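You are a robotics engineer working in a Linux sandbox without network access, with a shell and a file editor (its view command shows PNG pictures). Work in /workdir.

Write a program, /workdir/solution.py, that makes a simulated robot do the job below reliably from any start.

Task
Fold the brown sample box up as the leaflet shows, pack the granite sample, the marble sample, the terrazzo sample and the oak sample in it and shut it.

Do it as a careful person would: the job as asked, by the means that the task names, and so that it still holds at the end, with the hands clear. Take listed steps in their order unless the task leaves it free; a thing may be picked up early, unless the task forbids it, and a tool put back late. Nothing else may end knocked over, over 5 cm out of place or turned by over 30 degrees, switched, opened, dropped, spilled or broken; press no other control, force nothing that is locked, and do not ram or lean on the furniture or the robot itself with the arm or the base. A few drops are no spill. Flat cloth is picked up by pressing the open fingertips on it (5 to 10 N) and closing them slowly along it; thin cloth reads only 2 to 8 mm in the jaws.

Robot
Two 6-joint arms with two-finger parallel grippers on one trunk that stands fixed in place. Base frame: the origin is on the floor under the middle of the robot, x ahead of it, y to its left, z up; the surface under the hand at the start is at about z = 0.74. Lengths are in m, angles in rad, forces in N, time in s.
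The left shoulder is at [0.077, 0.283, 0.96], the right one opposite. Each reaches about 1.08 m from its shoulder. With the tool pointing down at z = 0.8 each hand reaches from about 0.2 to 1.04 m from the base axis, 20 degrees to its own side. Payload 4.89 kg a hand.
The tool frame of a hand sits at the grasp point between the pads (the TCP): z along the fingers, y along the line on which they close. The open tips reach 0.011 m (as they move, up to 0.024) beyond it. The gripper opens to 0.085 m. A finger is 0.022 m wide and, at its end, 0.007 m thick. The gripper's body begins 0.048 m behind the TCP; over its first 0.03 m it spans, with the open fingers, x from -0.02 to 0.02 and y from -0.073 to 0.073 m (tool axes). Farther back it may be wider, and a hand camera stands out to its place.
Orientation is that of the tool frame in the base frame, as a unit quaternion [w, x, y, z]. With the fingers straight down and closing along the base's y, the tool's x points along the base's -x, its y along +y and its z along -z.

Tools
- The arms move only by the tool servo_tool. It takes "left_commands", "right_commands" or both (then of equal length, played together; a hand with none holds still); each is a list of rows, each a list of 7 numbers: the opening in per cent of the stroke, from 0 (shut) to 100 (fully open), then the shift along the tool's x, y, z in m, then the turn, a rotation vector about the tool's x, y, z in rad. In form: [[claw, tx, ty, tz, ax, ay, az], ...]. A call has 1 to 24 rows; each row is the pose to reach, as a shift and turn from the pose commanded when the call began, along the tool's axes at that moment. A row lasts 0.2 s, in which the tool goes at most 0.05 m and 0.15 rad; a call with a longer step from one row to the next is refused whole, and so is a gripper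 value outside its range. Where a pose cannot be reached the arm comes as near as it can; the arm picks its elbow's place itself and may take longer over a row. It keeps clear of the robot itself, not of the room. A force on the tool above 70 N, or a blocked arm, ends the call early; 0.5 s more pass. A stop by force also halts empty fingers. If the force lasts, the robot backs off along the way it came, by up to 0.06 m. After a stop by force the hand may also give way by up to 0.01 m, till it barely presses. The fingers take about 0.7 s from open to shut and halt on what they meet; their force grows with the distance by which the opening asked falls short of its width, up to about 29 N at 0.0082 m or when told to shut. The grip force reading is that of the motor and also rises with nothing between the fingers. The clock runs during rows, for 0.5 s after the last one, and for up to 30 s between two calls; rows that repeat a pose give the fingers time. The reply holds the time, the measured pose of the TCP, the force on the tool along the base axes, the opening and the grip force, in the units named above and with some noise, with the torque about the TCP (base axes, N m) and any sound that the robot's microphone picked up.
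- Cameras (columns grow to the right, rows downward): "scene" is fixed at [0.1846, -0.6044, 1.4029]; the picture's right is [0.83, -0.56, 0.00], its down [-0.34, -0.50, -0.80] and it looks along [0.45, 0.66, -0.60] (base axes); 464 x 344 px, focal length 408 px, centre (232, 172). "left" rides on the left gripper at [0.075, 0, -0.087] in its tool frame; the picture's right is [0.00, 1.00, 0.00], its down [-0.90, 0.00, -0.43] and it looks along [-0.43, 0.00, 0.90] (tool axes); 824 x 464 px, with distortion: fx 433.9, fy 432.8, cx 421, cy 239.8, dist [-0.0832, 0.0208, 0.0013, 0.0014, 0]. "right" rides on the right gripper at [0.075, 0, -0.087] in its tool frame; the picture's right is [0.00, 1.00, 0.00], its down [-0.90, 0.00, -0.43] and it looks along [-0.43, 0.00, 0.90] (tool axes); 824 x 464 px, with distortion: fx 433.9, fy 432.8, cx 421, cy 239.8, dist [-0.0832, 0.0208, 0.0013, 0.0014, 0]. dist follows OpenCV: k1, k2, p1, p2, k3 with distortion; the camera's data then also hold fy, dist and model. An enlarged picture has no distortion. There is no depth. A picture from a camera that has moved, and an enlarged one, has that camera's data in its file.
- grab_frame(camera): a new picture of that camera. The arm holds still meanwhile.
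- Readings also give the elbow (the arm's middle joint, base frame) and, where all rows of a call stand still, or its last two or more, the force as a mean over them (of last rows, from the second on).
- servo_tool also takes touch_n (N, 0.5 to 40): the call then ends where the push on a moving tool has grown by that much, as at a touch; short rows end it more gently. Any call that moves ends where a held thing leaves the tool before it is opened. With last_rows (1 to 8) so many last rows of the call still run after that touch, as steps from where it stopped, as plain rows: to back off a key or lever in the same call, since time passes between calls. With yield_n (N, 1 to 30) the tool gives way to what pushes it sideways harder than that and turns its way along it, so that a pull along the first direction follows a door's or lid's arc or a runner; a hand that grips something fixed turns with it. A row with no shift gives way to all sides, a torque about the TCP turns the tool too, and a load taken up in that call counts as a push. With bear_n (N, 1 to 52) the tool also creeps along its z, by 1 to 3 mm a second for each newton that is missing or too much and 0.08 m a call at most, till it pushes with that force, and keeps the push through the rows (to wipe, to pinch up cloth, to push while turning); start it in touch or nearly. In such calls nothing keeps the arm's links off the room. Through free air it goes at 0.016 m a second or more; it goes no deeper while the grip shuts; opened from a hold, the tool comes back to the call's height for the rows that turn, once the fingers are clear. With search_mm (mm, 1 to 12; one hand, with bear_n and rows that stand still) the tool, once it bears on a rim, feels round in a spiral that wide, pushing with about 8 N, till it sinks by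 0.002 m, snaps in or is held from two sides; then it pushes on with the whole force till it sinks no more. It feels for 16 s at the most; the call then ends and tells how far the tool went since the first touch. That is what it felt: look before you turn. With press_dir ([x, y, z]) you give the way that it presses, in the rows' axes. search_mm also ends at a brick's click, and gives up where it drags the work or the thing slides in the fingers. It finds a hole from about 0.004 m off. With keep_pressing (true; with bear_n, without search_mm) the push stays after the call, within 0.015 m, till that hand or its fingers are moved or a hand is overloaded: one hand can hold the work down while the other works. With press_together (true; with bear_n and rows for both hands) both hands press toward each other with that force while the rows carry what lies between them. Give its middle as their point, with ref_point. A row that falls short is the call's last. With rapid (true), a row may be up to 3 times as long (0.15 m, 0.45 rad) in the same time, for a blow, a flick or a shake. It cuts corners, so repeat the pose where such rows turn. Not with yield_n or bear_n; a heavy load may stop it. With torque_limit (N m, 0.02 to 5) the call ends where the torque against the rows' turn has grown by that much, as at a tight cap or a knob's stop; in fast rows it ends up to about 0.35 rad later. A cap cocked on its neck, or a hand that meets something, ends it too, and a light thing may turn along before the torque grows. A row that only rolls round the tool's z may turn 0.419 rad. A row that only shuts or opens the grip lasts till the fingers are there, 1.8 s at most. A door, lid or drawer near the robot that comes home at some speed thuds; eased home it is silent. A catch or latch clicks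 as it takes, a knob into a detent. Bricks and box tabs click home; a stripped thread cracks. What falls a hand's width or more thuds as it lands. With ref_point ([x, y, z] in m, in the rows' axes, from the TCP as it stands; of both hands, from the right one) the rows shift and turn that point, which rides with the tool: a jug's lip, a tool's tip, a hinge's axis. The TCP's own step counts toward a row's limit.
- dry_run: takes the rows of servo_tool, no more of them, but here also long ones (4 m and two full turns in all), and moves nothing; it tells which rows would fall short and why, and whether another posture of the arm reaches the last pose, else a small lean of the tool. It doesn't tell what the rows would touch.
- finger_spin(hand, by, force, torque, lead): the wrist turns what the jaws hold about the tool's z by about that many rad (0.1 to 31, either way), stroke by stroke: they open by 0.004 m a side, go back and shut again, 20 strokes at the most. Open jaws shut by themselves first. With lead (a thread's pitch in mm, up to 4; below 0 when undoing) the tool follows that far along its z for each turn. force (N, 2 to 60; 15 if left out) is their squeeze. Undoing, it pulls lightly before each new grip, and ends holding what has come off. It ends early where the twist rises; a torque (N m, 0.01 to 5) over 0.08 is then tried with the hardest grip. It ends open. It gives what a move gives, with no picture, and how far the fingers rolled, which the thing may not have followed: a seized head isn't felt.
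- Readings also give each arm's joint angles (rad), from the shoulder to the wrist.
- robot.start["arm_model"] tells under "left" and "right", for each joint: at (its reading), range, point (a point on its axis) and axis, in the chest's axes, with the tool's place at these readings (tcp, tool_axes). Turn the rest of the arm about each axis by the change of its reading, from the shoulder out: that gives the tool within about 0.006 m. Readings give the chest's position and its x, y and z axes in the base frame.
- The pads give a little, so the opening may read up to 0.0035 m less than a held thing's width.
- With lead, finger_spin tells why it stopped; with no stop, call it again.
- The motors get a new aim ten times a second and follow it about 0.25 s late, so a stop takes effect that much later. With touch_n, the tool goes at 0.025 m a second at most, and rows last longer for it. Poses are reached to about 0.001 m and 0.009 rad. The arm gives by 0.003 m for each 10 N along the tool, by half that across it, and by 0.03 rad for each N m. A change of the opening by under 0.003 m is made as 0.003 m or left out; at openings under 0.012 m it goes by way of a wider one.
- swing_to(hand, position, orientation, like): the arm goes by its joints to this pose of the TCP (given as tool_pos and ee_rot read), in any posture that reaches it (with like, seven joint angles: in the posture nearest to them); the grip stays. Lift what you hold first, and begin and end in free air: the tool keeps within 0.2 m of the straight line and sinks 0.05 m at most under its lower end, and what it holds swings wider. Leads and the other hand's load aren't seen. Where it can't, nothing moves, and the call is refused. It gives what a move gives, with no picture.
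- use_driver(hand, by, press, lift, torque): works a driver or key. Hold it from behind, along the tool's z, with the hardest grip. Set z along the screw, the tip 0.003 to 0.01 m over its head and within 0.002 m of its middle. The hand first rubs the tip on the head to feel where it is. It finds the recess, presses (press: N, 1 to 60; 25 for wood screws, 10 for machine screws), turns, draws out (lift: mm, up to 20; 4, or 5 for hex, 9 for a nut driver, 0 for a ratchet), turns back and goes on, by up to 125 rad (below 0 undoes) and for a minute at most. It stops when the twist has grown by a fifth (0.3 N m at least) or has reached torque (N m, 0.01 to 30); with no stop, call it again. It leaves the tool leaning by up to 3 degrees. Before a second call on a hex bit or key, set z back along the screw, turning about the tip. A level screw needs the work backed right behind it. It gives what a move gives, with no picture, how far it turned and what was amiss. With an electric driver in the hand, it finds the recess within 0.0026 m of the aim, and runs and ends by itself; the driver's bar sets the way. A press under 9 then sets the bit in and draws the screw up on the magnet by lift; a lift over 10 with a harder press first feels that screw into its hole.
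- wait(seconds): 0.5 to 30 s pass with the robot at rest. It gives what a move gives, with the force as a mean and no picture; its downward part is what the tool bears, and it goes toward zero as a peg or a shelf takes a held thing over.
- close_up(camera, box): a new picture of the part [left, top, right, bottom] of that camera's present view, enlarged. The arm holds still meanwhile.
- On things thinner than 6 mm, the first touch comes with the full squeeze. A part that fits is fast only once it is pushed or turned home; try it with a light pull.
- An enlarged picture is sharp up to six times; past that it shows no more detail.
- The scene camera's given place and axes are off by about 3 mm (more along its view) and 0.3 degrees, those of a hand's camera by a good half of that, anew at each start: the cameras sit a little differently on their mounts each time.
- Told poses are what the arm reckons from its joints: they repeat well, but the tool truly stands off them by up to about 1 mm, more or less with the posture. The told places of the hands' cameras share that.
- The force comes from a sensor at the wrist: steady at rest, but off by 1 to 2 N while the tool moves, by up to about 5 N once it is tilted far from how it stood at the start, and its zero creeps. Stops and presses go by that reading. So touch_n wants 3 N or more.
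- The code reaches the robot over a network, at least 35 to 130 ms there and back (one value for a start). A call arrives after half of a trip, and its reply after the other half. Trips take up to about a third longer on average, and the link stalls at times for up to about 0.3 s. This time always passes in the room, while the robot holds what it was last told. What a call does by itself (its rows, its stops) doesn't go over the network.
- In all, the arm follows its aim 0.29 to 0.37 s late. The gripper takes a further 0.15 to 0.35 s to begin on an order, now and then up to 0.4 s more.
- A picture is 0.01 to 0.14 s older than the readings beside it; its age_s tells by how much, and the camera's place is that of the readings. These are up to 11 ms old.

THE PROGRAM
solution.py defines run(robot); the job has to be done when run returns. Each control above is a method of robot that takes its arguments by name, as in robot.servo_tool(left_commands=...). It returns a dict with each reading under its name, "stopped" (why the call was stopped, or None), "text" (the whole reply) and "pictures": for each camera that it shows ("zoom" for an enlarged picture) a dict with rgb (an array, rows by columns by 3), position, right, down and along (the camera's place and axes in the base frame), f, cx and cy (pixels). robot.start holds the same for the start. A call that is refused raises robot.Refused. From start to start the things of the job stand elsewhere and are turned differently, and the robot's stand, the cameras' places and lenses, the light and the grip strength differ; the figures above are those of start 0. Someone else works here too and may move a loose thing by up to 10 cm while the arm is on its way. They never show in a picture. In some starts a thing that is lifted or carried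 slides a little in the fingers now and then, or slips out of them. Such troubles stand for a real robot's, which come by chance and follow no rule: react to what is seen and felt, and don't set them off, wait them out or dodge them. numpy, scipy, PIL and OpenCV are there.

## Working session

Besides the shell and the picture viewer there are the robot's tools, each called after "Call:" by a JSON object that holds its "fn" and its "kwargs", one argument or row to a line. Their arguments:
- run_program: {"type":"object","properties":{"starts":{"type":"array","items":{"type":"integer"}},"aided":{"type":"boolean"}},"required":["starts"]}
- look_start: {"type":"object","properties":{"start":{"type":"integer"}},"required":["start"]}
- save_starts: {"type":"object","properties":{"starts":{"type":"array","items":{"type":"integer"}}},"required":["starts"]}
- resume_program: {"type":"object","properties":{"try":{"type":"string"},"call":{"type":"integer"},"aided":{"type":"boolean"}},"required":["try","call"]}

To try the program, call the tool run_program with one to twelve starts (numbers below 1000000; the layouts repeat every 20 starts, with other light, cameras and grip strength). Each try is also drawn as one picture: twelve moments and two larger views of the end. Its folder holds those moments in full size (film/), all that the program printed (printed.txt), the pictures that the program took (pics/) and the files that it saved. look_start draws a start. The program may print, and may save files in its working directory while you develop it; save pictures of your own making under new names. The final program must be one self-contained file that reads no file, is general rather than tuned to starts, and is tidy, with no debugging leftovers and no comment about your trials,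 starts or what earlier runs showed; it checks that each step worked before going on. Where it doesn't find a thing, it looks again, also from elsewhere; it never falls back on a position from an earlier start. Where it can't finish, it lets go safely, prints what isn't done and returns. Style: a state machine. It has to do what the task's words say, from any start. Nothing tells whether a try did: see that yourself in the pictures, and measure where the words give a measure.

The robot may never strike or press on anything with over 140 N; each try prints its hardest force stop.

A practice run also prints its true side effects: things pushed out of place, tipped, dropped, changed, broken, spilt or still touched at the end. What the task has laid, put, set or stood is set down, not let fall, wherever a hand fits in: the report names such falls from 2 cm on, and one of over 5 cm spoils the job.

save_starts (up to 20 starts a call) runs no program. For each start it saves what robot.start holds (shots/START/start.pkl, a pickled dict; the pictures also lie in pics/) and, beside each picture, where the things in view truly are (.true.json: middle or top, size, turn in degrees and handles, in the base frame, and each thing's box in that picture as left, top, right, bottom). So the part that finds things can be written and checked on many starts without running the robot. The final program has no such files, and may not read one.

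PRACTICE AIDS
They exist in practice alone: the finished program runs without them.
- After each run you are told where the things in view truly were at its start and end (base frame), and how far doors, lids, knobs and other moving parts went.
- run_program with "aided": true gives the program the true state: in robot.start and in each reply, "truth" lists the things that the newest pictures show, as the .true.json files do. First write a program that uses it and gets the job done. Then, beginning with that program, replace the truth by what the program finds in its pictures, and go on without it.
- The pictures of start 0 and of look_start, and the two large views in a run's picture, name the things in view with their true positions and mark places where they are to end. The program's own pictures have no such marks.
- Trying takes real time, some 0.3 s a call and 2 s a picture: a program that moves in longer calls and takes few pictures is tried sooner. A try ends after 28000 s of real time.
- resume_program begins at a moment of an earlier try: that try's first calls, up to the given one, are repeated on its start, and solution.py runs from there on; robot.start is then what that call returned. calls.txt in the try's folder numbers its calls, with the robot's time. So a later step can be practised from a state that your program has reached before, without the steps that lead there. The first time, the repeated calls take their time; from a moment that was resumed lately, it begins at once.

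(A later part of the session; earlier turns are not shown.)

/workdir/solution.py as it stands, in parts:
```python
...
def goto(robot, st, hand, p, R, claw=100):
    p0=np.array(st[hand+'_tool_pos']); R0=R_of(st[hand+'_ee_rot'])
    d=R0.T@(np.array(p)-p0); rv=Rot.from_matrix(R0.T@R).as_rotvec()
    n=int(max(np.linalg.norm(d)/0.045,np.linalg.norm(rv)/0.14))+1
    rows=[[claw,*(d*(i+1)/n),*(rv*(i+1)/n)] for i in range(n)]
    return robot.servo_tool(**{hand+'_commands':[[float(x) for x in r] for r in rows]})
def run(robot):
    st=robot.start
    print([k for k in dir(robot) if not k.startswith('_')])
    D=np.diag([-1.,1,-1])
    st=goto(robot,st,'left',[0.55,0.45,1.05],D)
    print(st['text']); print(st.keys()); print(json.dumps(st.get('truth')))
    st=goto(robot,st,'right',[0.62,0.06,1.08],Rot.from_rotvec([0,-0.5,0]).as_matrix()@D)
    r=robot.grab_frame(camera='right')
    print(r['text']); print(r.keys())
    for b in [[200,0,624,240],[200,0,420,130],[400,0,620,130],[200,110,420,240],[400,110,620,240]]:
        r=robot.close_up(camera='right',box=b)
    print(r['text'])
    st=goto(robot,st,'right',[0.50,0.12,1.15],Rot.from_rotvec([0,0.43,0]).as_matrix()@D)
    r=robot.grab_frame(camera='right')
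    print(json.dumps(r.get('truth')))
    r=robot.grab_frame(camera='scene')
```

```bash
cd /workdir/runs/002_start9; ls -R . ; cat calls.txt; cut -c1-600 printed.txt
```

```text
.:
calls.txt
film
film.png
pics
printed.txt
solution.py

./film:
00_0s.png
01_0s.png
02_6s.png
03_6s.png
04_6s.png
05_6s.png
06_6s.png
07_6s.png
08_6s.png
09_6s.png
10_6s.png
11_6s.png

./pics:
000_left.json
000_left.png
000_right.json
000_right.png
000_scene.json
000_scene.png
003_right.json
003_right.png
004_zoom.json
004_zoom.png
005_zoom.json
005_zoom.png
006_zoom.json
006_zoom.png
007_zoom.json
007_zoom.png
008_zoom.json
008_zoom.png
011_right.json
011_right.png
012_scene.json
012_scene.png
1 1.4 s servo_tool
2 3.2 s servo_tool
3 3.3 s grab_frame
4 3.4 s close_up
5 3.5 s close_up
6 3.5 s close_up
7 3.6 s close_up
8 3.7 s close_up
9 5.9 s servo_tool
10 6.0 s grab_frame
11 6.1 s grab_frame
['Refused', 'start']
t: 1.4
left_tool_pos: [0.5496, 0.4502, 1.0499]
left_ee_rot: [0.002, 0.0, 1.0, 0.001]
left_contact_force: [0.6, -0.4, 0.2]
left_wrist_torque: [0.03, 0.1, -0.03]
left_finger_gap: 0.0853
left_grip_force: 0.0
left_joint angles: [-0.339, -0.023, 0.0, 1.834, 1.813, 1.571, -0.339]
left_elbow: [0.053, 0.41, 1.3851]
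right_tool_pos: [0.6113, -0.1775, 0.9852]
right_ee_rot: [0.0, 0.001, 1.0, 0.0]
right_contact_force: [0.4, 0.1, 0.3]
right_wrist_torque: [-0.01, 0.05, 0.0]
right_finger_gap: 0.0853
right_grip_force: 0.0
right_joint angles: [0.19, 0.29, 0.0, 1.648, 1.936, 1.571, 0.192]
right_elbow: [0.1781, -0.39, 1.367]
left joints allow a turn about the tool's z of: [2.618, -3.316]
chest position: [-0.0001, -0.0, 0.9599]
chest axes: [[1.0, 0.0, 0.0], [0.0, 1.0, 0.0], [0.0, 0.0, 1.0]]
dict_keys(['stopped', 'text', 't', 'left_tool_pos', 'left_ee_rot', 'left_contact_force', 'left_wrist_torque', 'left_finger_gap', 'left_grip_force', 'left_joint angles', 'left_elbow', 'right_tool_pos', 'right_ee_rot', 'right_contact_force', 'right_wrist_torque', 'right_finger_gap', 'right_grip_force', 'right_joint angles', 'right_elbow', "left joints allow a turn about the tool's z of", 'chest position', 'chest axes', 'truth', 'pictures'])
[{"name": "brown sample box", "centre": [0.498, 0.097, 0.741], "size": [0.183, 0.173, 0.003], "yaw": 18.0, "tilt": 0, "foot_top_z": [0.74, 0.743]}, {"name": "granite sample", "centre": [0.636, 0.362, 0.75], "size": [0.048, 0.06, 0.02], "yaw": 1.0, "tilt": 0, "foot_top_z": [0.74, 0.76]}, {"name": "brown sample box inside", "top": [0.498, 0.099, 0.743], "size": [0.156, 0.136], "yaw": 18.0}, {"name": "marble sample", "centre": [0.472, 0.485, 0.75], "size": [0.048, 0.06, 0.02], "yaw": 44.0, "tilt": 0, "foot_top_z": [0.74, 0.76]}, {"name": "terrazzo sample", "centre": [0.669, -0.198, 0.75], "size":
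taken
dict_keys(['stopped', 'text', 'taken', 'truth', 'pictures'])
3.44 times; it has an f, cx and cy of its own
[{"name": "brown sample box", "centre": [0.498, 0.097, 0.741], "size": [0.183, 0.173, 0.003], "yaw": 18.0, "tilt": 0, "foot_top_z": [0.74, 0.743]}, {"name": "granite sample", "centre": [0.636, 0.362, 0.75], "size": [0.048, 0.06, 0.02], "yaw": 1.0, "tilt": 0, "foot_top_z": [0.74, 0.76]}, {"name": "brown sample box inside", "top": [0.498, 0.099, 0.743], "size": [0.156, 0.136], "yaw": 18.0}, {"name": "marble sample", "centre": [0.472, 0.485, 0.75], "size": [0.048, 0.06, 0.02], "yaw": 44.0, "tilt": 0, "foot_top_z": [0.74, 0.76]}, {"name": "terrazzo sample", "centre": [0.669, -0.198, 0.75], "size":
```

View /workdir/runs/002_start9/pics/003_right.png

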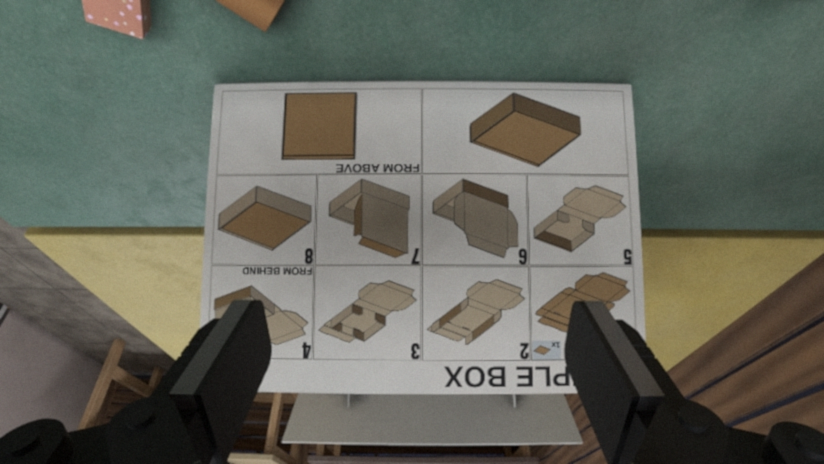

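View /workdir/runs/002_start9/pics/011_right.png

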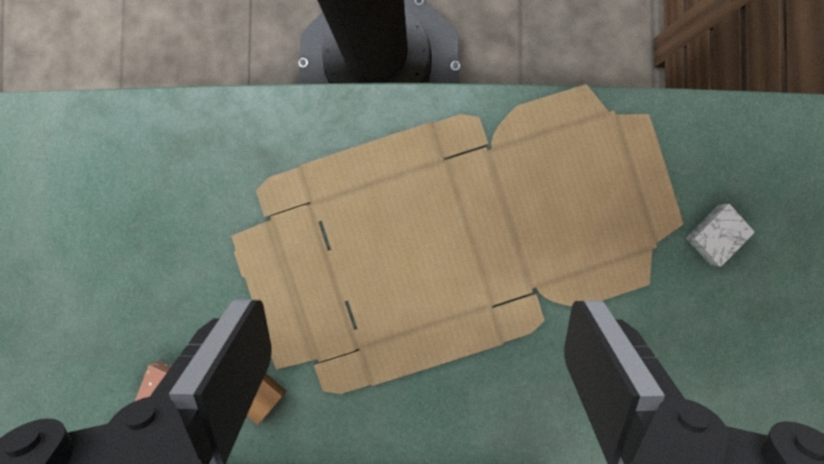

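```bash
cd /workdir; python3 - <<'E'
s=open('solution.py').read()
s=s[:s.index('def run')]+'''def run(robot):
    st=robot.start
    D=np.diag([-1.,1,-1])
    st=goto(robot,st,'left',[0.55,0.45,1.05],D)
    st=goto(robot,st,'right',[0.64,0.06,1.08],Rot.from_rotvec([0,-0.7,0]).as_matrix()@D)
    r=robot.grab_frame(camera='right')
    for b in [[200,0,420,130],[410,0,630,130],[200,110,420,240],[410,110,630,240],[200,190,420,320],[410,190,630,320]]:
        r=robot.close_up(camera='right',box=b)
    print(r['text'], r['pictures']['zoom']['rgb'].shape)
    st=goto(robot,st,'right',[0.47,0.14,1.15],Rot.from_rotvec([0,0.43,0]).as_matrix()@D)
    r=robot.grab_frame(camera='right')
    for x in [200,360,520]:
      for y in [90,190,290]:
        r=robot.close_up(camera='right',box=[x,y,x+200,y+130])
'''
open('solution.py','w').write(s)
E
```

```text
(no output)
```

Call:
{"fn": "run_program", "kwargs": {
  "starts": [9]
}}

```text
start 9: the program ran to its end; ended at 7 s after 20 calls; force stops 0; side effects: none; picture: runs/003_start9/film.png
truly, at the start (base frame, m): brown sample box middle [0.498, 0.097, 0.741], turned 18.0 degrees; granite sample middle [0.636, 0.362, 0.75], turned 1.0 degrees; brown sample box inside top [0.498, 0.099, 0.743], turned 18.0 degrees; marble sample middle [0.472, 0.485, 0.75], turned 44.0 degrees; terrazzo sample middle [0.669, -0.198, 0.75], turned -113.0 degrees; oak sample middle [0.665, -0.082, 0.75], turned 140.0 degrees; brown sample box inner wall middle [0.55, -0.061, 0.741], turned to -0.0 degrees (shut 90.0, open 0.0); brown sample box wall top middle [0.542, -0.035, 0.741], turned to -0.0 degrees (shut 90.0, open 0.0); brown sample box right lid wing middle [0.53, 0.34, 0.741], turned to 0.0 degrees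 (shut 90.0, open 0.0); brown sample box front wall middle [0.533, -0.008, 0.741], turned to -0.0 degrees (shut 90.0, open 0.0); brown sample box right front ear middle [0.644, 0.027, 0.741], turned to -0.0 degrees (shut 90.0, open 0.0); brown sample box lid flap middle [0.399, 0.4, 0.741], turned to 0.0 degrees (shut 90.0, open 0.0); brown sample box left front ear middle [0.423, -0.046, 0.741], turned to -0.0 degrees (shut 90.0, open 0.0); brown sample box lid middle [0.43, 0.304, 0.741], turned to 0.0 degrees (shut 90.0, open 0.0); brown sample box right back ear middle [0.574, 0.239, 0.741], turned to 0.0 degrees (shut 90.0, open 0.0); leaflet middle [0.86, 0.064, 0.873], turned -90.0 degrees
truly, at the end (base frame, m): brown sample box middle [0.498, 0.097, 0.741], turned 18.0 degrees; granite sample middle [0.636, 0.362, 0.75], turned 1.0 degrees; brown sample box inside top [0.498, 0.099, 0.743], turned 18.0 degrees; marble sample middle [0.472, 0.485, 0.75], turned 44.0 degrees; terrazzo sample middle [0.669, -0.198, 0.75], turned -113.0 degrees; oak sample middle [0.665, -0.082, 0.75], turned 140.0 degrees; brown sample box right lid wing middle [0.53, 0.34, 0.741], turned to 0.0 degrees (shut 90.0, open 0.0); brown sample box lid flap middle [0.399, 0.4, 0.741], turned to 0.0 degrees (shut 90.0, open 0.0); brown sample box lid middle [0.43, 0.304, 0.741], turned to 0.0 degrees (shut 90.0, open 0.0); brown sample box right back ear middle [0.574, 0.239, 0.741], turned to 0.0 degrees (shut 90.0, open 0.0); brown sample box back wall middle [0.463, 0.203, 0.741], turned to -0.0 degrees (shut 90.0, open 0.0); brown sample box left lid wing middle [0.329, 0.274, 0.741], turned to 0.0 degrees (shut 90.0, open 0.0); brown sample box left side middle [0.388, 0.061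, 0.741], turned to 0.0 degrees (shut 90.0, open 0.0); brown sample box left back ear middle [0.353, 0.166, 0.741], turned to 0.0 degrees (shut 90.0, open 0.0); brown sample box right side middle [0.609, 0.134, 0.741], turned to 0.0 degrees (shut 90.0, open 0.0); brown sample box front wall middle [0.533, -0.008, 0.741], turned to -0.0 degrees (shut 90.0, open 0.0)
truly, parts that move: brown sample box inner wall turns from 90 (shut) to 0 (open) degrees: -0 at the start, -0 to -0 on the way, -0 at the end; brown sample box wall top turns from 90 (shut) to 0 (open) degrees: -0 at the start, -0 to -0 on the way, -0 at the end; brown sample box right lid wing turns from 90 (shut) to 0 (open) degrees: 0 at the start, 0 to 0 on the way, 0 at the end; brown sample box front wall turns from 90 (shut) to 0 (open) degrees: -0 at the start, -0 to -0 on the way, -0 at the end; brown sample box right front ear turns from 90 (shut) to 0 (open) degrees: -0 at the start, -0 to -0 on the way, -0 at the end; brown sample box lid flap turns from 90 (shut) to 0 (open) degrees: 0 at the start, 0 to 0 on the way, 0 at the end; brown sample box left front ear turns from 90 (shut) to 0 (open) degrees: -0 at the start, -0 to -0 on the way, -0 at the end; brown sample box lid turns from 90 (shut) to 0 (open) degrees: 0 at the start, 0 to 0 on the way, 0 at the end
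3.46 times; it has an f, cx and cy of its own (460, 824, 3)
```

```bash
cd /workdir/runs/003_start9/pics; ls; python3 - <<'E'
import cv2,numpy as np,glob
z=sorted(glob.glob('*zoom.png'))
I=[cv2.imread(f)[::-1,::-1] for f in z[:6]]
I=[cv2.convertScaleAbs(cv2.resize(i,(900,520)),alpha=1.3) for i in I]
cv2.imwrite('/tmp/leaf.png',np.vstack([np.hstack([I[5],I[4]]),np.hstack([I[3],I[2]]),np.hstack([I[1],I[0]])]))
E
```

```text
000_left.json
000_left.png
000_right.json
000_right.png
000_scene.json
000_scene.png
003_right.json
003_right.png
004_zoom.json
004_zoom.png
005_zoom.json
005_zoom.png
006_zoom.json
006_zoom.png
007_zoom.json
007_zoom.png
008_zoom.json
008_zoom.png
009_zoom.json
009_zoom.png
012_right.json
012_right.png
013_zoom.json
013_zoom.png
014_zoom.json
014_zoom.png
015_zoom.json
015_zoom.png
016_zoom.json
016_zoom.png
017_zoom.json
017_zoom.png
018_zoom.json
018_zoom.png
019_zoom.json
019_zoom.png
020_zoom.json
020_zoom.png
021_zoom.json
021_zoom.png
```

View /tmp/leaf.png

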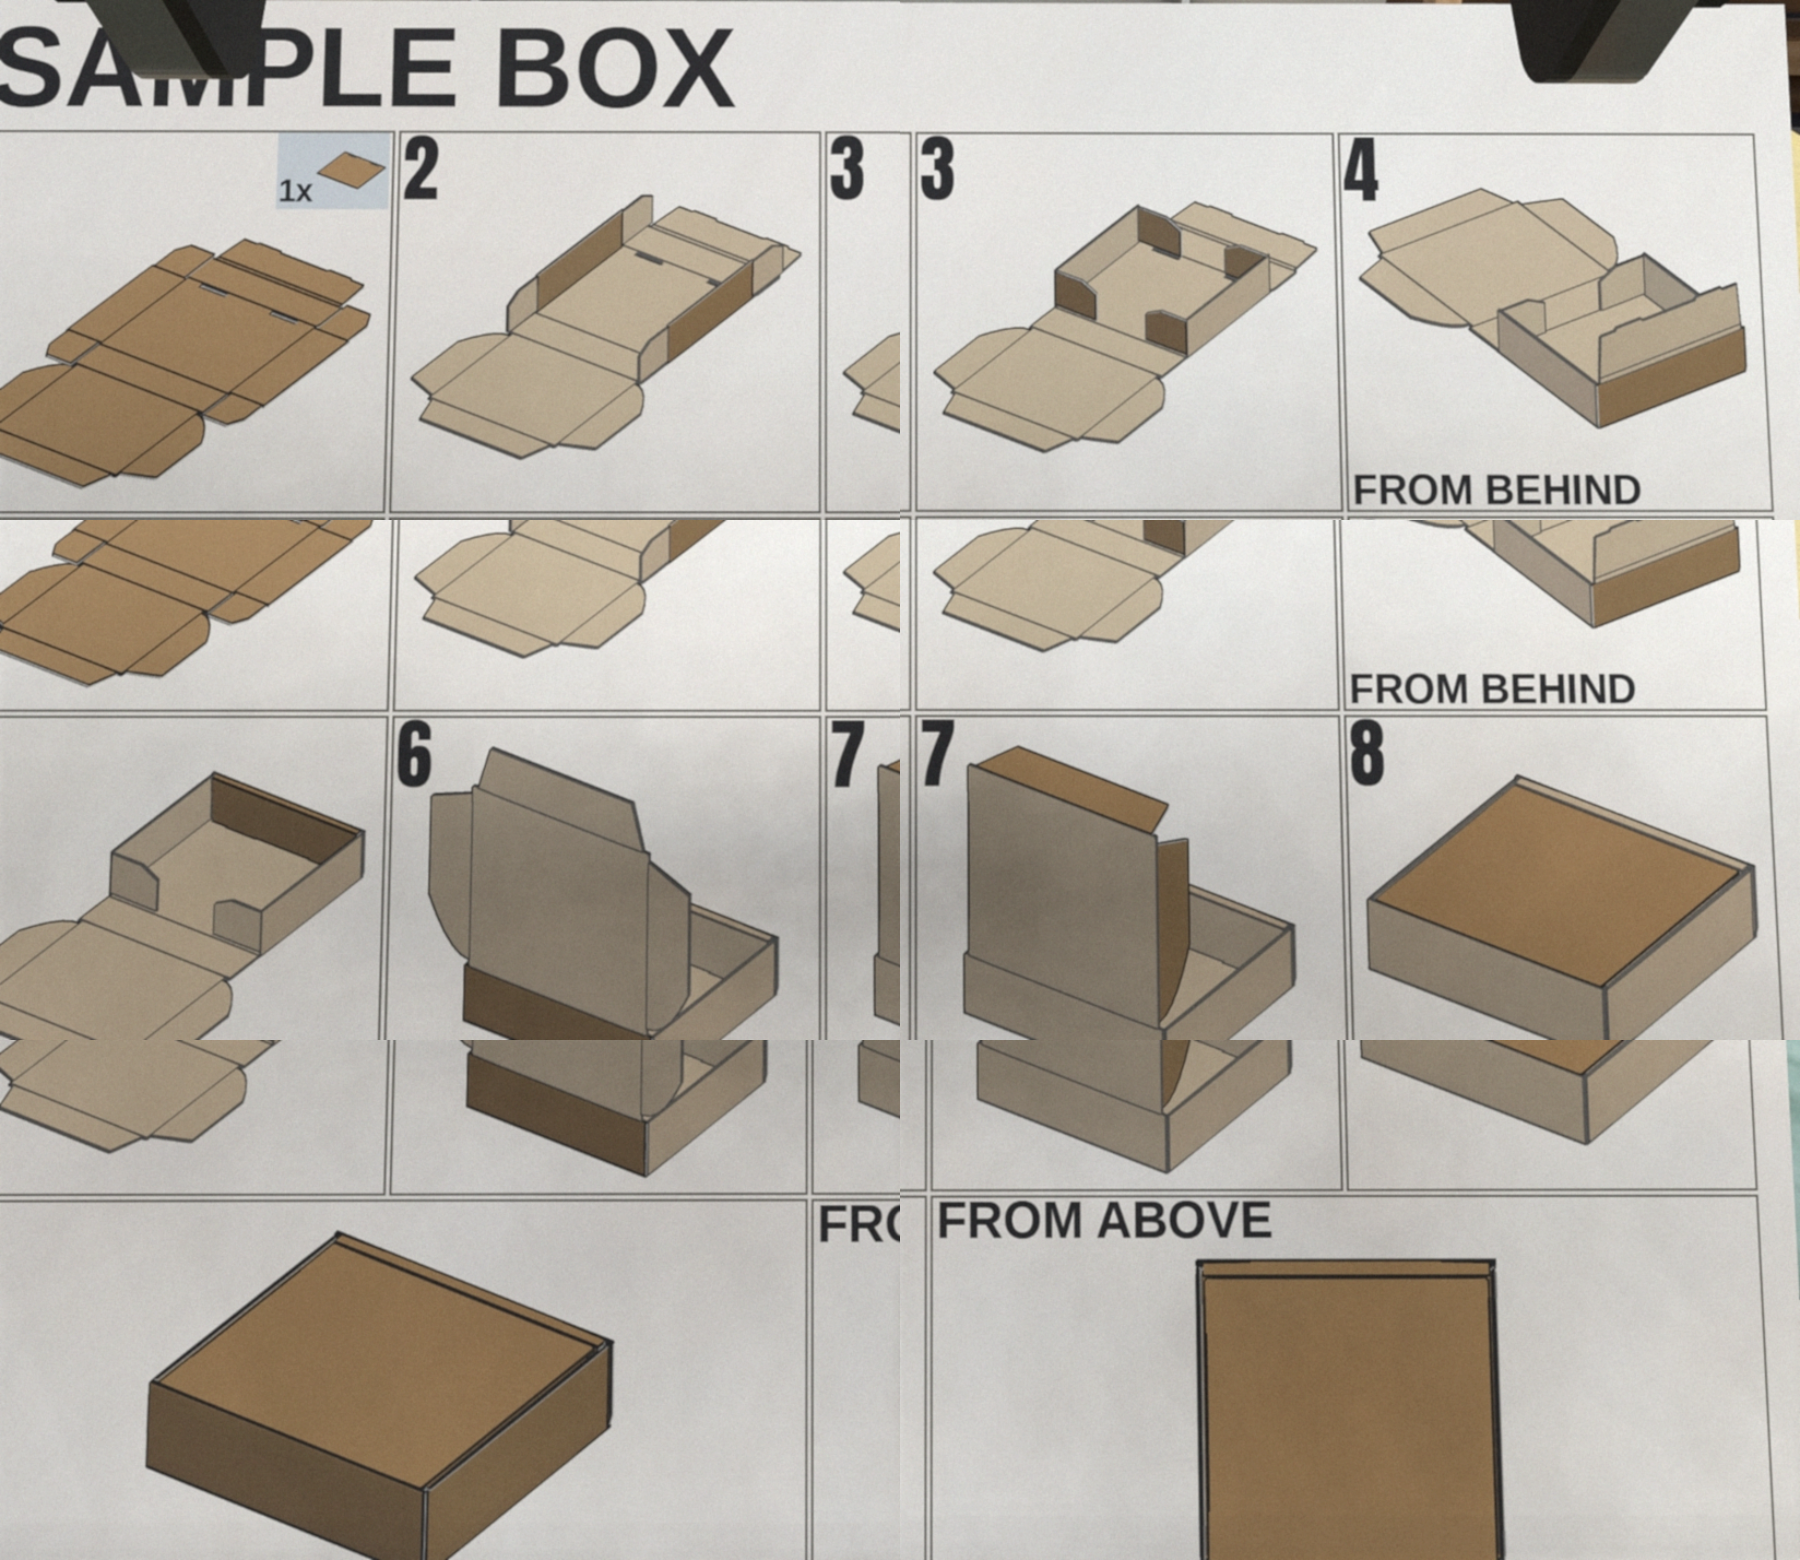

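```bash
cd /workdir; cat > dev/ortho.py <<'E'
import cv2,numpy as np,glob,json
def project(c,P):
    d=P-np.array(c['position'])
    z=d@np.array(c['along']); x=d@np.array(c['right'])/z; y=d@np.array(c['down'])/z
    if c.get('dist') is not None:
        k1,k2,p1,p2,k3=c['dist']; r=x*x+y*y; g=1+k1*r+k2*r*r+k3*r**3
        x,y=x*g+2*p1*x*y+p2*(r+2*x*x), y*g+p1*(r+2*y*y)+2*p2*x*y
    return c['f']*x+c['cx'], c.get('fy',c['f'])*y+c['cy']
if __name__=='__main__':
    th=np.radians(18.3); C=np.array([0.498,0.097]); s=0.0003
    u,v=np.meshgrid(np.arange(-0.15,0.15,s),np.arange(-0.21,0.37,s),indexing='ij')
    P=np.stack([C[0]+u*np.cos(th)-v*np.sin(th),C[1]+u*np.sin(th)+v*np.cos(th),0*u+0.7428],-1)
    acc=np.zeros(u.shape+(3,));w=np.zeros(u.shape)
    for f in sorted(glob.glob('runs/003_start9/pics/0[12]*zoom.png')):
        c=json.load(open(f[:-3]+'json')); im=cv2.imread(f)
        x,y=project(c,P); ok=(x>0)&(y>0)&(x<im.shape[1]-1)&(y<im.shape[0]-1)
        acc+=cv2.remap(im,x.astype('f'),y.astype('f'),1)*ok[...,None]; w+=ok
    o=(acc/np.maximum(w,1)[...,None]).astype('u1')
    cv2.imwrite('/tmp/ortho_raw.png',o)
    for a in range(-140,150,20):
        r=int(round((a/1000+0.15)/s)); cv2.line(o,(0,r),(12,r),(255,255,255)); cv2.putText(o,str(a),(14,r+4),0,0.45,(255,255,255))
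    for a in range(-200,370,20):
        r=int(round((a/1000+0.21)/s)); cv2.line(o,(r,0),(r,12),(255,255,255)); cv2.putText(o,str(a),(r-14,26),0,0.45,(255,255,255))
    cv2.imwrite('/tmp/ortho.png',o)
E
python3 dev/ortho.py
python3 - <<'E'
import json,numpy as np,collections
A=collections.defaultdict(list)
for i in range(20):
    T={}
    for c in ['scene','left','right']:
        for t in json.load(open(f'/workdir/shots/{i}/pics/000_{c}.true.json'))['things']:
            T[t['name']]=t
    b=T['brown sample box']; C=np.array(b['centre'][:2])
    l=T.get('brown sample box lid flap') or T.get('brown sample box lid')
    d=np.array(l['pivot'][:2])-C; th=np.arctan2(d[1],d[0])-np.pi/2
    R=np.array([[np.cos(th),-np.sin(th)],[np.sin(th),np.cos(th)]])
    for n,t in T.items():
        if 'pivot' in t:
            A[n].append(np.r_[(np.array(t['pivot'][:2])-C)@R*1000,(np.array(t['centre'][:2])-C)@R*1000,np.array(t['axis'][:2])@R,(np.array(t.get('handles',[t['centre']])[0][:2])-C)@R*1000])
np.set_printoptions(precision=1,suppress=True,linewidth=200)
for n,a in A.items(): print(n.ljust(36),len(a),np.mean(a,0),np.std(a,0).max().round(1))
E
```

```text
brown sample box lid                 20 [ -0.1 135.6  -0.1 217.4   1.   -0.   -0.1 217.4] 0.4
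brown sample box lid flap            18 [  0.  298.7   0.1 318.9   1.   -0.   -0.2 331.6] 0.5
brown sample box right lid wing      17 [ 87.  217.4 105.9 220.6  -0.   -1.  120.  231.7] 0.5
brown sample box left lid wing       16 [ -87.1  217.4 -106.1  220.6    0.     1.  -120.1  231.8] 0.5
brown sample box inner wall          19 [   0.  -142.3    0.  -166.5   -1.     0.    -0.1 -182.6] 0.8
brown sample box back wall           15 [ -0.2  86.6  -0.1 111.4   1.   -0.   -0.1 111.4] 0.4
brown sample box wall top            18 [   0.1 -135.5    0.  -139.    -1.     0.     0.  -139. ] 0.6
brown sample box right back ear      13 [116.6  83.2 116.  110.7   1.   -0.  111.6 131.7] 0.5
brown sample box front wall          17 [   0.1  -86.5    0.1 -111.2   -1.     0.     0.1 -111.2] 0.6
brown sample box right front ear     12 [ 116.9  -83.2  116.2 -112.4   -1.    -0.   111.8 -135.1] 0.9
brown sample box left back ear       10 [-116.6   83.5 -116.   110.9    1.    -0.  -106.2  131.9] 0.4
brown sample box left side           3 [ -92.     0.5 -116.5    0.2    0.     1.  -116.5    0.2] 0.4
brown sample box left front ear      14 [-116.7  -83.2 -116.2 -112.4   -1.    -0.  -106.  -135.1] 0.6
brown sample box right side          6 [ 91.5   0.1 116.1  -0.1   0.   -1.  116.1  -0.1] 0.6
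```

View /tmp/ortho.png

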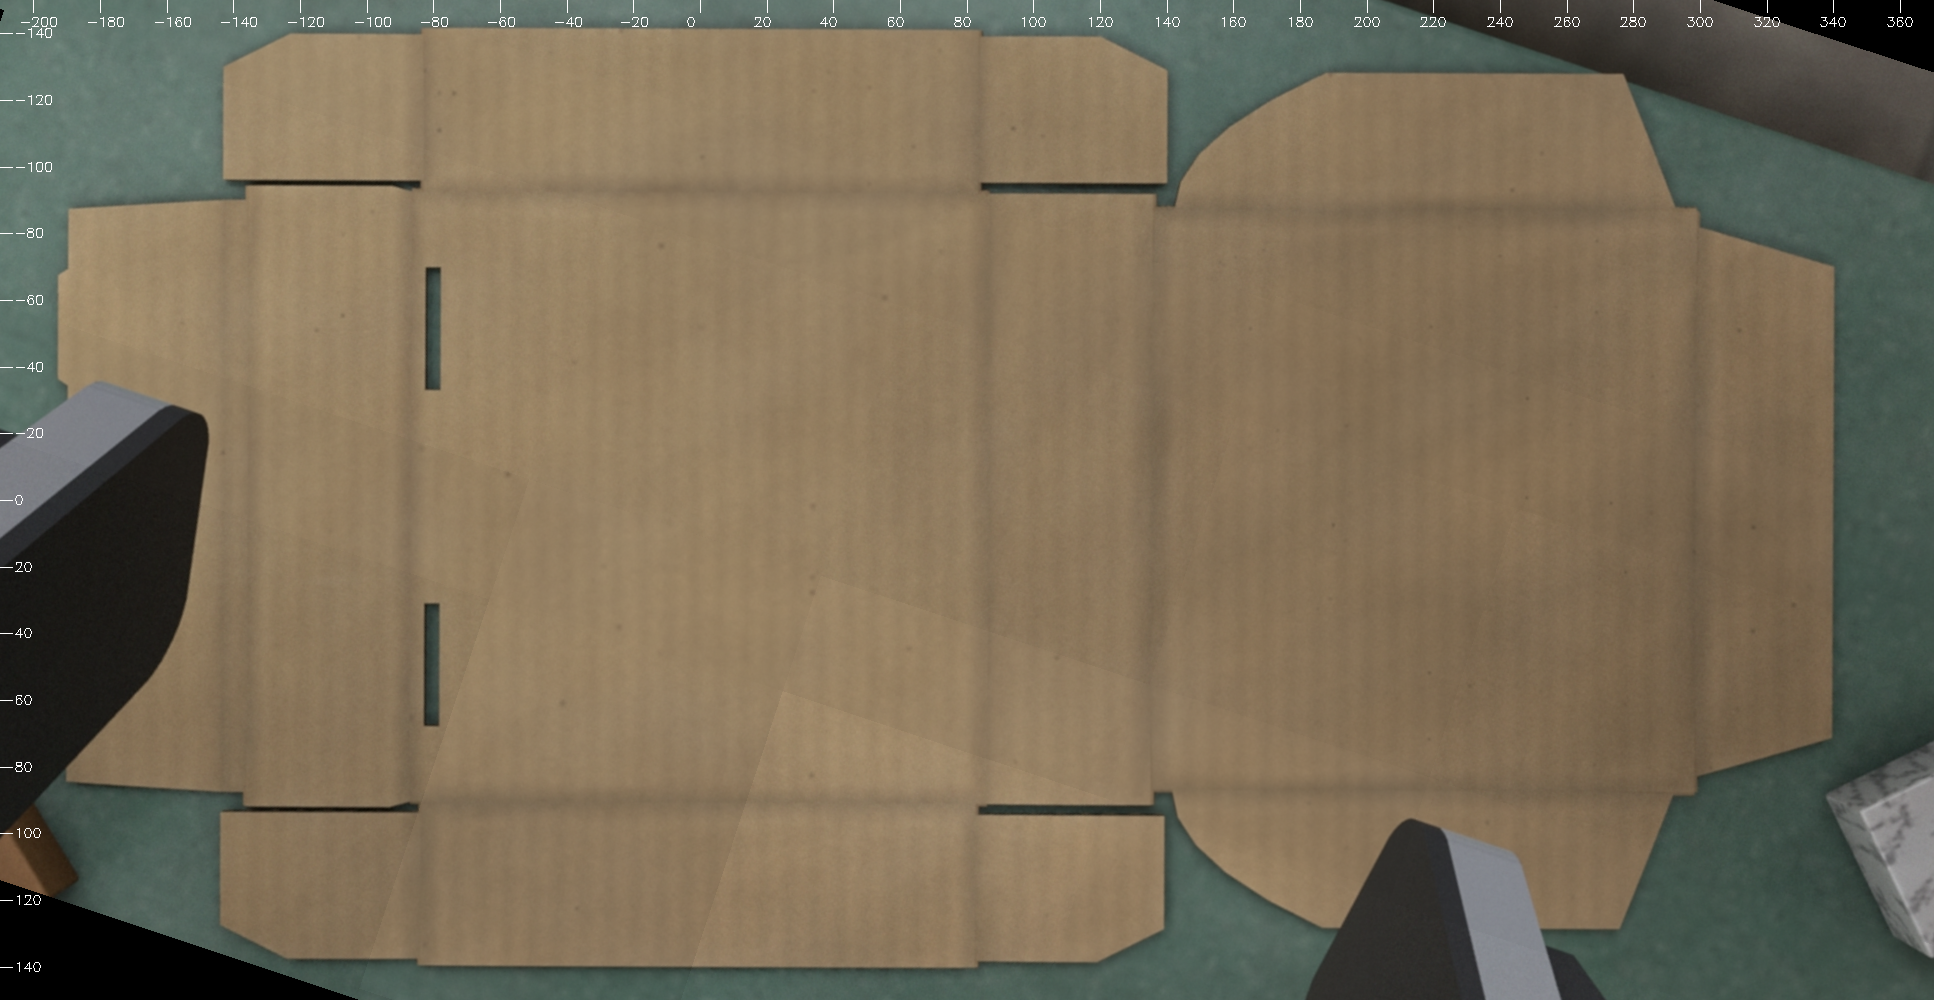

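```bash
cd /workdir; pip list 2>/dev/null | head -40
cat > dev/lib0.py <<'E'
import numpy as np, cv2, pickle, json, time
from scipy.spatial.transform import Rotation as Rot
np.set_printoptions(precision=1,suppress=True,linewidth=200)
def R_of(q): return Rot.from_quat([q[1],q[2],q[3],q[0]]).as_matrix()
def rot(v): return Rot.from_rotvec(v).as_matrix()
def unit(v): v=np.array(v,float); return v/np.linalg.norm(v)
def frame(z,x=None,y=None):
    z=unit(z)
    if x is not None:
        x=unit(np.array(x,float)-z*np.dot(x,z)); y=np.cross(z,x)
    else:
        y=unit(np.array(y,float)-z*np.dot(y,z)); x=np.cross(y,z)
    return np.c_[x,y,z]
SH={'right side':'Rs','left side':'Ls','right front ear':'Rfe','left front ear':'Lfe','right back ear':'Rbe','left back ear':'Lbe','front wall':'F','wall top':'T','inner wall':'I','back wall':'B','lid':'Lid','lid flap':'Fl','right lid wing':'Rw','left lid wing':'Lw'}
class Bot:
    def __init__(s,robot):
        s.r=robot; s.st=robot.start; s.cmd={}; s.claw={}; s.T={}; s.note(robot.start)
        if 'left_tool_pos' not in s.st: s.st=robot.wait(seconds=0.5)
        for h in('left','right'): s.sync(h); s.claw[h]=min(100,max(0,s.st[h+'_finger_gap']/0.00085))
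        s.C=np.zeros(3); s.B=np.eye(3)
    def note(s,r):
        if 'truth' in r: s.T={t['name']:t for t in r['truth']}
    def box_from_truth(s):
        b=s.T['brown sample box']; C=np.array(b['centre'][:2]); th=np.radians(b['yaw'])
        num=den=0
        for n,v in (('lid flap',.2987),('lid',.1356),('inner wall',-.1423),('wall top',-.1355)):
            t=s.T.get('brown sample box '+n)
            if t and abs(t['now'])<1 and b['tilt']==0:
                d=np.array(t['pivot'][:2])-C; e=-(d[0]*np.cos(th)+d[1]*np.sin(th)); num+=e*v; den+=v*v
        if den>0.05: th+=np.clip(num/den,-.009,.009)
        s.C=np.r_[C,0.74]; s.B=rot([0,0,th])
    def W(s,p): return s.C+s.B@np.array(p,float)/1000
    def inv(s,p): return (np.array(p)-s.C)@s.B*1000
    def meas(s,h): return np.array(s.st[h+'_tool_pos']),R_of(s.st[h+'_ee_rot'])
    def sync(s,h): s.cmd[h]=s.meas(h)
    def F(s,h): return np.array(s.st[h+'_contact_force'])@s.B
    def pose(s,p,R,ref=(0,0,24)):
        R=s.B@R; return s.W(p)-R@np.array(ref)/1000,R
    def move(s,left=None,right=None,v=0.04,w=0.13,hold=0,**kw):
        way={h:x for h,x in(('left',left),('right',right)) if x}
        n=max(len(x) for x in way.values()); rows={h:[] for h in way}; cur={h:(*s.cmd[h],s.claw[h]) for h in way}
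        for i in range(n):
            seg={}; k=1
            for h,x in way.items():
                t=x[min(i,len(x)-1)]; t=(t[0],t[1],t[2] if len(t)>2 else cur[h][2])
                rv=Rot.from_matrix(cur[h][1].T@t[1]).as_rotvec(); seg[h]=(t,rv)
                k=max(k,int(np.ceil(max(np.linalg.norm(t[0]-cur[h][0])/v,np.linalg.norm(rv)/w))))
            for h,(t,rv) in seg.items():
                for j in range(1,k+1): rows[h].append((cur[h][0]+(t[0]-cur[h][0])*j/k,cur[h][1]@rot(rv*j/k),t[2]))
                cur[h]=t
        for h in rows: rows[h]+=[rows[h][-1]]*hold
        N=len(next(iter(rows.values())))
        for a in range(0,N,24):
            args={}
            for h in rows:
                p0,R0=s.cmd[h]
                args[h+'_commands']=[[float(x) for x in(c,*(R0.T@(p-p0)),*Rot.from_matrix(R0.T@R).as_rotvec())] for p,R,c in rows[h][a:a+24]]
            s.st=s.r.servo_tool(**args,**kw); s.note(s.st)
            for h in rows:
                l=rows[h][a:a+24][-1]; s.cmd[h]=l[:2]; s.claw[h]=l[2]
            extra=[l for l in s.st['text'].split('\n') if not l.startswith(('t:','left_','right_','chest','left joints','right joints'))]
            if extra: print('   !',extra)
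            if s.st['stopped']:
                for h in rows: s.sync(h)
                return s.st['stopped']
    def settle(s,*hs):
        tgt={h:s.cmd[h] for h in hs}
        for h in hs: s.sync(h)
        s.move(**{h:[tgt[h]] for h in hs})
    def snap(s,cam='scene'):
        r=s.r.grab_frame(camera=cam); s.note(r); return r['pictures'][cam]
    def angles(s):
        o=' '.join('%s=%.0f'%(k,s.T['brown sample box '+n]['now']) for n,k in SH.items() if 'brown sample box '+n in s.T and abs(s.T['brown sample box '+n]['now'])>=0.5)
        b=s.T.get('brown sample box')
        if b: o+=' | box %s yaw %.0f tilt %s'%(s.inv(b['centre']),b['yaw'],b['tilt'])
        return o
    def log(s,tag,*hs,ref=(0,0,24)):
        o='%-8s t=%.0f '%(tag,s.st['t'])
        for h in hs:
            p,R=s.meas(h); o+='%s tip%s F%s g%.1f '%(h[0].upper(),s.inv(p+R@np.array(ref)/1000),s.F(h),s.st[h+'_finger_gap']*1000)
        print(o,s.angles())
E
cat > dev/e1.py <<'E'
def run(robot):
    b=Bot(robot); b.box_from_truth(); print(b.C,b.B[:,0]*1000)
    D=frame([0,0,-1],x=[-1,0,0])
    b.move(left=[(*b.pose([0,330,250],D),0)],right=[(*b.pose([170,-30,60],D),0)]); b.log('over','left','right')
    print(b.st['right_ee_rot'])
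    b.settle('right'); b.log('settle','right'); print(b.st['right_ee_rot'])
    b.move(right=[b.pose([170,-30,8],D)]); b.log('near','right')
    print(b.move(right=[b.pose([170,-30,-8],D)],v=0.001,touch_n=3)); b.log('table','right')
    b.st=robot.wait(seconds=1); b.log('table','right')
    b.move(right=[b.pose([170,-30,12],D),b.pose([0,-30,12],D)]); b.log('near','right')
    print(b.move(right=[b.pose([0,-30,-8],D)],v=0.001,touch_n=3)); b.log('card','right')
    b.st=robot.wait(seconds=1); b.log('card','right')
    b.move(right=[b.pose([0,-30,12],D)]);b.settle('right')
    for z in [5,4,3,2,1,0,-1,-2]:
        b.move(right=[b.pose([0,-30,z],D)],hold=2); b.log('z%d'%z,'right')
    for u in [2,4,8,16,30]:
        b.move(right=[b.pose([u,-30,-2],D)],v=0.004); b.log('u%d'%u,'right')
    b.move(right=[b.pose([30,-30,30],D)]); b.log('up','right')
    b.snap('scene'); b.log('up','right')
    # look at right gripper with left camera
    b.move(right=[b.pose([0,-60,150],D)],left=[b.pose([0,190,150],frame([0,-1,-0.45],x=[0,0,1]))]); b.log('look','left','right')
    b.snap('left')
    for c in (50,100):
        b.move(right=[(*b.cmd['right'],c)]);b.snap('left')
    D2=frame([0,0,-1],x=[0,-1,0])
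    for c in (100,50,0):
        b.move(right=[(*b.pose([0,-60,150],D2),c)]);b.snap('left'); b.log('c','right')
E
cat dev/lib0.py dev/e1.py > solution.py
```

```text
(no output)
```

Call:
{"fn": "run_program", "kwargs": {
  "starts": [16],
  "aided": true
}}

```text
start 16: the program ran to its end; ended at 51 s after 37 calls; force stops 0; side effects: none; picture: runs/004_start16/film.png
truly, at the start (base frame, m): brown sample box middle [0.535, -0.033, 0.741], turned 4.0 degrees; granite sample middle [0.609, 0.339, 0.75], turned -3.0 degrees; brown sample box inside top [0.535, -0.032, 0.743], turned 4.0 degrees; marble sample middle [0.678, 0.249, 0.75], turned 40.0 degrees; terrazzo sample middle [0.556, -0.441, 0.75], turned -10.0 degrees; oak sample middle [0.608, -0.315, 0.75], turned 70.0 degrees; brown sample box lid middle [0.519, 0.183, 0.741], turned to 0.0 degrees (shut 90.0, open 0.0); brown sample box inner wall middle [0.547, -0.2, 0.741], turned to 0.0 degrees (shut 90.0, open 0.0); brown sample box back wall middle [0.527, 0.078, 0.741], turned to -0.0 degrees (shut 90.0, open 0.0); brown sample box right lid wing middle [0.625, 0.194, 0.741], turned to 0.0 degrees (shut 90.0, open 0.0); brown sample box wall top middle [0.545, -0.172, 0.741], turned to -0.0 degrees (shut 90.0, open 0.0); brown sample box right back ear middle [0.643, 0.085, 0.741], turned to 0.0 degrees (shut 90.0, open 0.0); brown sample box front wall middle [0.543, -0.144, 0.741], turned to -0.0 degrees (shut 90.0, open 0.0); brown sample box left lid wing middle [0.413, 0.179, 0.741], turned to 0.0 degrees (shut 90.0, open 0.0); brown sample box right front ear middle [0.659, -0.137, 0.741], turned to -0.0 degrees (shut 90.0, open 0.0); brown sample box left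 back ear middle [0.411, 0.068, 0.741], turned to 0.0 degrees (shut 90.0, open 0.0)
truly, at the end (base frame, m): brown sample box middle [0.552, -0.033, 0.741], turned 7.0 degrees; granite sample middle [0.609, 0.339, 0.75], turned -3.0 degrees; brown sample box inside top [0.552, -0.031, 0.743], turned 7.0 degrees; marble sample middle [0.681, 0.251, 0.75], turned 36.0 degrees; terrazzo sample middle [0.556, -0.441, 0.75], turned -10.0 degrees; oak sample middle [0.608, -0.315, 0.75], turned 70.0 degrees; brown sample box lid middle [0.527, 0.183, 0.741], turned to 0.0 degrees (shut 90.0, open 0.0); brown sample box front wall middle [0.566, -0.144, 0.742], turned to 0.0 degrees (shut 90.0, open 0.0); brown sample box left lid wing middle [0.421, 0.173, 0.742], turned to 0.0 degrees (shut 90.0, open 0.0); brown sample box back wall middle [0.539, 0.077, 0.741], turned to -0.0 degrees (shut 90.0, open 0.0); brown sample box lid flap middle [0.515, 0.283, 0.742], turned to 0.0 degrees (shut 90.0, open 0.0); brown sample box wall top middle [0.569, -0.171, 0.742], turned to -0.0 degrees (shut 90.0, open 0.0); brown sample box right lid wing middle [0.632, 0.198, 0.742], turned to 0.0 degrees (shut 90.0, open 0.0); brown sample box left front ear middle [0.45, -0.158, 0.742], turned to 0.0 degrees (shut 90.0, open 0.0); brown sample box inner wall middle [0.572, -0.198, 0.742], turned to -0.0 degrees (shut 90.0, open 0.0); brown sample box left side middle [0.437, -0.047, 0.742], turned to 0.1 degrees (shut 90.0, open 0.0)
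truly, parts that move: brown sample box lid turns from 90 (shut) to 0 (open) degrees: 0 at the start, 0 to 0 on the way, 0 at the end; brown sample box inner wall turns from 90 (shut) to 0 (open) degrees: 0 at the start, 0 to 0 on the way, -0 at the end; brown sample box back wall turns from 90 (shut) to 0 (open) degrees: -0 at the start, -0 to -0 on the way, -0 at the end; brown sample box right lid wing turns from 90 (shut) to 0 (open) degrees: 0 at the start, 0 to 0 on the way, 0 at the end; brown sample box wall top turns from 90 (shut) to 0 (open) degrees: -0 at the start, -0 to -0 on the way, -0 at the end; brown sample box right back ear turns from 90 (shut) to 0 (open) degrees: 0 at the start, 0 to 0.1 on the way, 0.1 at the end; brown sample box front wall turns from 90 (shut) to 0 (open) degrees: -0 at the start, -0 to -0 on the way, 0 at the end; brown sample box left lid wing turns from 90 (shut) to 0 (open) degrees: 0 at the start, 0 to 0 on the way, 0 at the end
  t=13 R tip[ -0.3 -29.5  10.8] F[ 0.1 -0.3  0.3] g0.0   | box [0. 0. 1.] yaw 4 tilt 0
   ! ["stopped in row 12 (right hand): the force on the tool changed by as much as was asked; the commanded pose now lies on the row's line, as far along as the tool got"]
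stopped in row 12 (right hand): the force on the tool changed by as much as was asked; the commanded pose now lies on the row's line, as far along as the tool got
card     t=16 R tip[  0.2 -29.2   3. ] F[ 0.1 -0.1  1. ] g0.0   | box [0. 0. 1.] yaw 4 tilt 0
card     t=17 R tip[  0.2 -29.2   3. ] F[0.  0.  0.9] g0.0   | box [0. 0. 1.] yaw 4 tilt 0
z5       t=21 R tip[  0.7 -30.2   5.5] F[ 0.3 -0.6  0.8] g0.0   | box [0. 0. 1.] yaw 4 tilt 0
z4       t=22 R tip[  0.5 -30.2   4.2] F[-0.  -0.1  0.5] g0.0   | box [0. 0. 1.] yaw 4 tilt 0
z3       t=23 R tip[  0.6 -30.2   3.5] F[-0.  -0.2  0.7] g0.0   | box [0. 0. 1.] yaw 4 tilt 0
z2       t=25 R tip[  0.7 -30.2   3.2] F[ 0.3 -0.3  2.6] g0.0   | box [0. 0. 1.] yaw 4 tilt 0
z1       t=26 R tip[  0.7 -30.2   3.1] F[ 0.2 -0.5  3.5] g0.0   | box [0. 0. 1.] yaw 4 tilt 0
z0       t=27 R tip[  0.7 -30.2   3.1] F[-0.9 -0.8  5.7] g0.0   | box [0. 0. 1.] yaw 4 tilt 0
z-1      t=29 R tip[  0.7 -30.2   3. ] F[-1.  -1.2  8.3] g0.0   | box [0. 0. 1.] yaw 4 tilt 0
z-2      t=30 R tip[  0.7 -30.1   3. ] F[-1.9 -1.5 10.7] g0.0   | box [0. 0. 1.] yaw 4 tilt 0
u2       t=31 R tip[  1.4 -29.9   2.8] F[-3.6 -1.   8.9] g0.0   | box [0. 0. 1.] yaw 4 tilt 0
u4       t=32 R tip[  3.9 -29.4   2.8] F[-4.  -0.5 11.9] g0.0   | box [ 2.  -0.1  1. ] yaw 4 tilt 0
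u8       t=33 R tip[  7.4 -29.1   2.9] F[-5.2 -0.8 12.9] g0.0   | box [ 4.  -0.3  1. ] yaw 5 tilt 0
u16      t=34 R tip[ 15.3 -29.9   2.8] F[-5.2 -0.4 12.6] g0.0   | box [ 9.  -0.7  1. ] yaw 5 tilt 0
u30      t=36 R tip[ 29.6 -29.6   2.9] F[-6.1  0.2 13.2] g0.0   | box [17.  -1.2  1. ] yaw 7 tilt 0
up       t=36 R tip[ 30.2 -30.3  30.7] F[-0.1 -0.6  0.1] g0.0   | box [17.  -1.2  1. ] yaw 7 tilt 0
up       t=36 R tip[ 30.2 -30.3  30.7] F[-0.1 -0.6  0.1] g0.0   | box [17.  -1.2  1. ] yaw 7 tilt 0
look     t=40 L tip[ -0.2 190.  149.9] F[ 0.9 -1.7  2.8] g0.0 R tip[ -0.1 -59.5 150.4] F[0.  0.1 0.1] g0.0   | box [17.  -1.2  1. ] yaw 7 tilt 0
c        t=47 R tip[ -0.1 -59.5 150.3] F[ 0.5 -0.1  0.2] g84.7   | box [17.  -1.2  1. ] yaw 7 tilt 0
c        t=49 R tip[ -0.1 -59.4 150.2] F[ 0.3 -0.3  0.2] g42.9   | box [17.  -1.2  1. ] yaw 7 tilt 0
c        t=50 R tip[ -0.1 -59.4 150.2] F[ 0.4 -0.3  0.4] g0.0   | box [17.  -1.2  1. ] yaw 7 tilt 0
```

```bash
cd /workdir/runs/004_start16; head -14 printed.txt; cd pics; python3 - <<'E'
import cv2,numpy as np,glob
I=[cv2.imread(f)[::-1,::-1][80:464,162:662] for f in sorted(glob.glob('*left.png'))[1:]]
cv2.imwrite('/tmp/a.png',cv2.convertScaleAbs(np.vstack([np.hstack(I[:3]),np.hstack(I[3:])]),alpha=1.6))
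E
```

```text
[ 0.5 -0.   0.7] [997.4  72.4   0. ]
over     t=3 L tip[ -0.3 329.9 249.8] F[-0.1 -0.9  0.7] g0.0 R tip[170.4 -30.   60.7] F[-0.1 -0.4 -0.1] g0.0   | box [0. 0. 1.] yaw 4 tilt 0
[0.001, -0.035, 0.999, 0.002]
settle   t=5 R tip[169.7 -29.5  59.7] F[-0.  -0.2  0.6] g0.0   | box [0. 0. 1.] yaw 4 tilt 0
[-0.002, -0.039, 0.999, -0.002]
near     t=6 R tip[169.2 -29.8   7.5] F[0.1 0.1 0.7] g0.0   | box [0. 0. 1.] yaw 4 tilt 0
   ! ["stopped in row 11 (right hand): the force on the tool changed by as much as was asked; the commanded pose now lies on the row's line, as far along as the tool got"]
stopped in row 11 (right hand): the force on the tool changed by as much as was asked; the commanded pose now lies on the row's line, as far along as the tool got
table    t=9 R tip[169.6 -30.    0.2] F[ 0.3 -0.1  1.1] g0.0   | box [0. 0. 1.] yaw 4 tilt 0
table    t=11 R tip[169.5 -30.    0.2] F[ 0.1 -0.2  0.7] g0.0   | box [0. 0. 1.] yaw 4 tilt 0
near     t=13 R tip[ -0.3 -29.5  10.8] F[ 0.1 -0.3  0.3] g0.0   | box [0. 0. 1.] yaw 4 tilt 0
   ! ["stopped in row 12 (right hand): the force on the tool changed by as much as was asked; the commanded pose now lies on the row's line, as far along as the tool got"]
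stopped in row 12 (right hand): the force on the tool changed by as much as was asked; the commanded pose now lies on the row's line, as far along as the tool got
card     t=16 R tip[  0.2 -29.2   3. ] F[ 0.1 -0.1  1. ] g0.0   | box [0. 0. 1.] yaw 4 tilt 0
```

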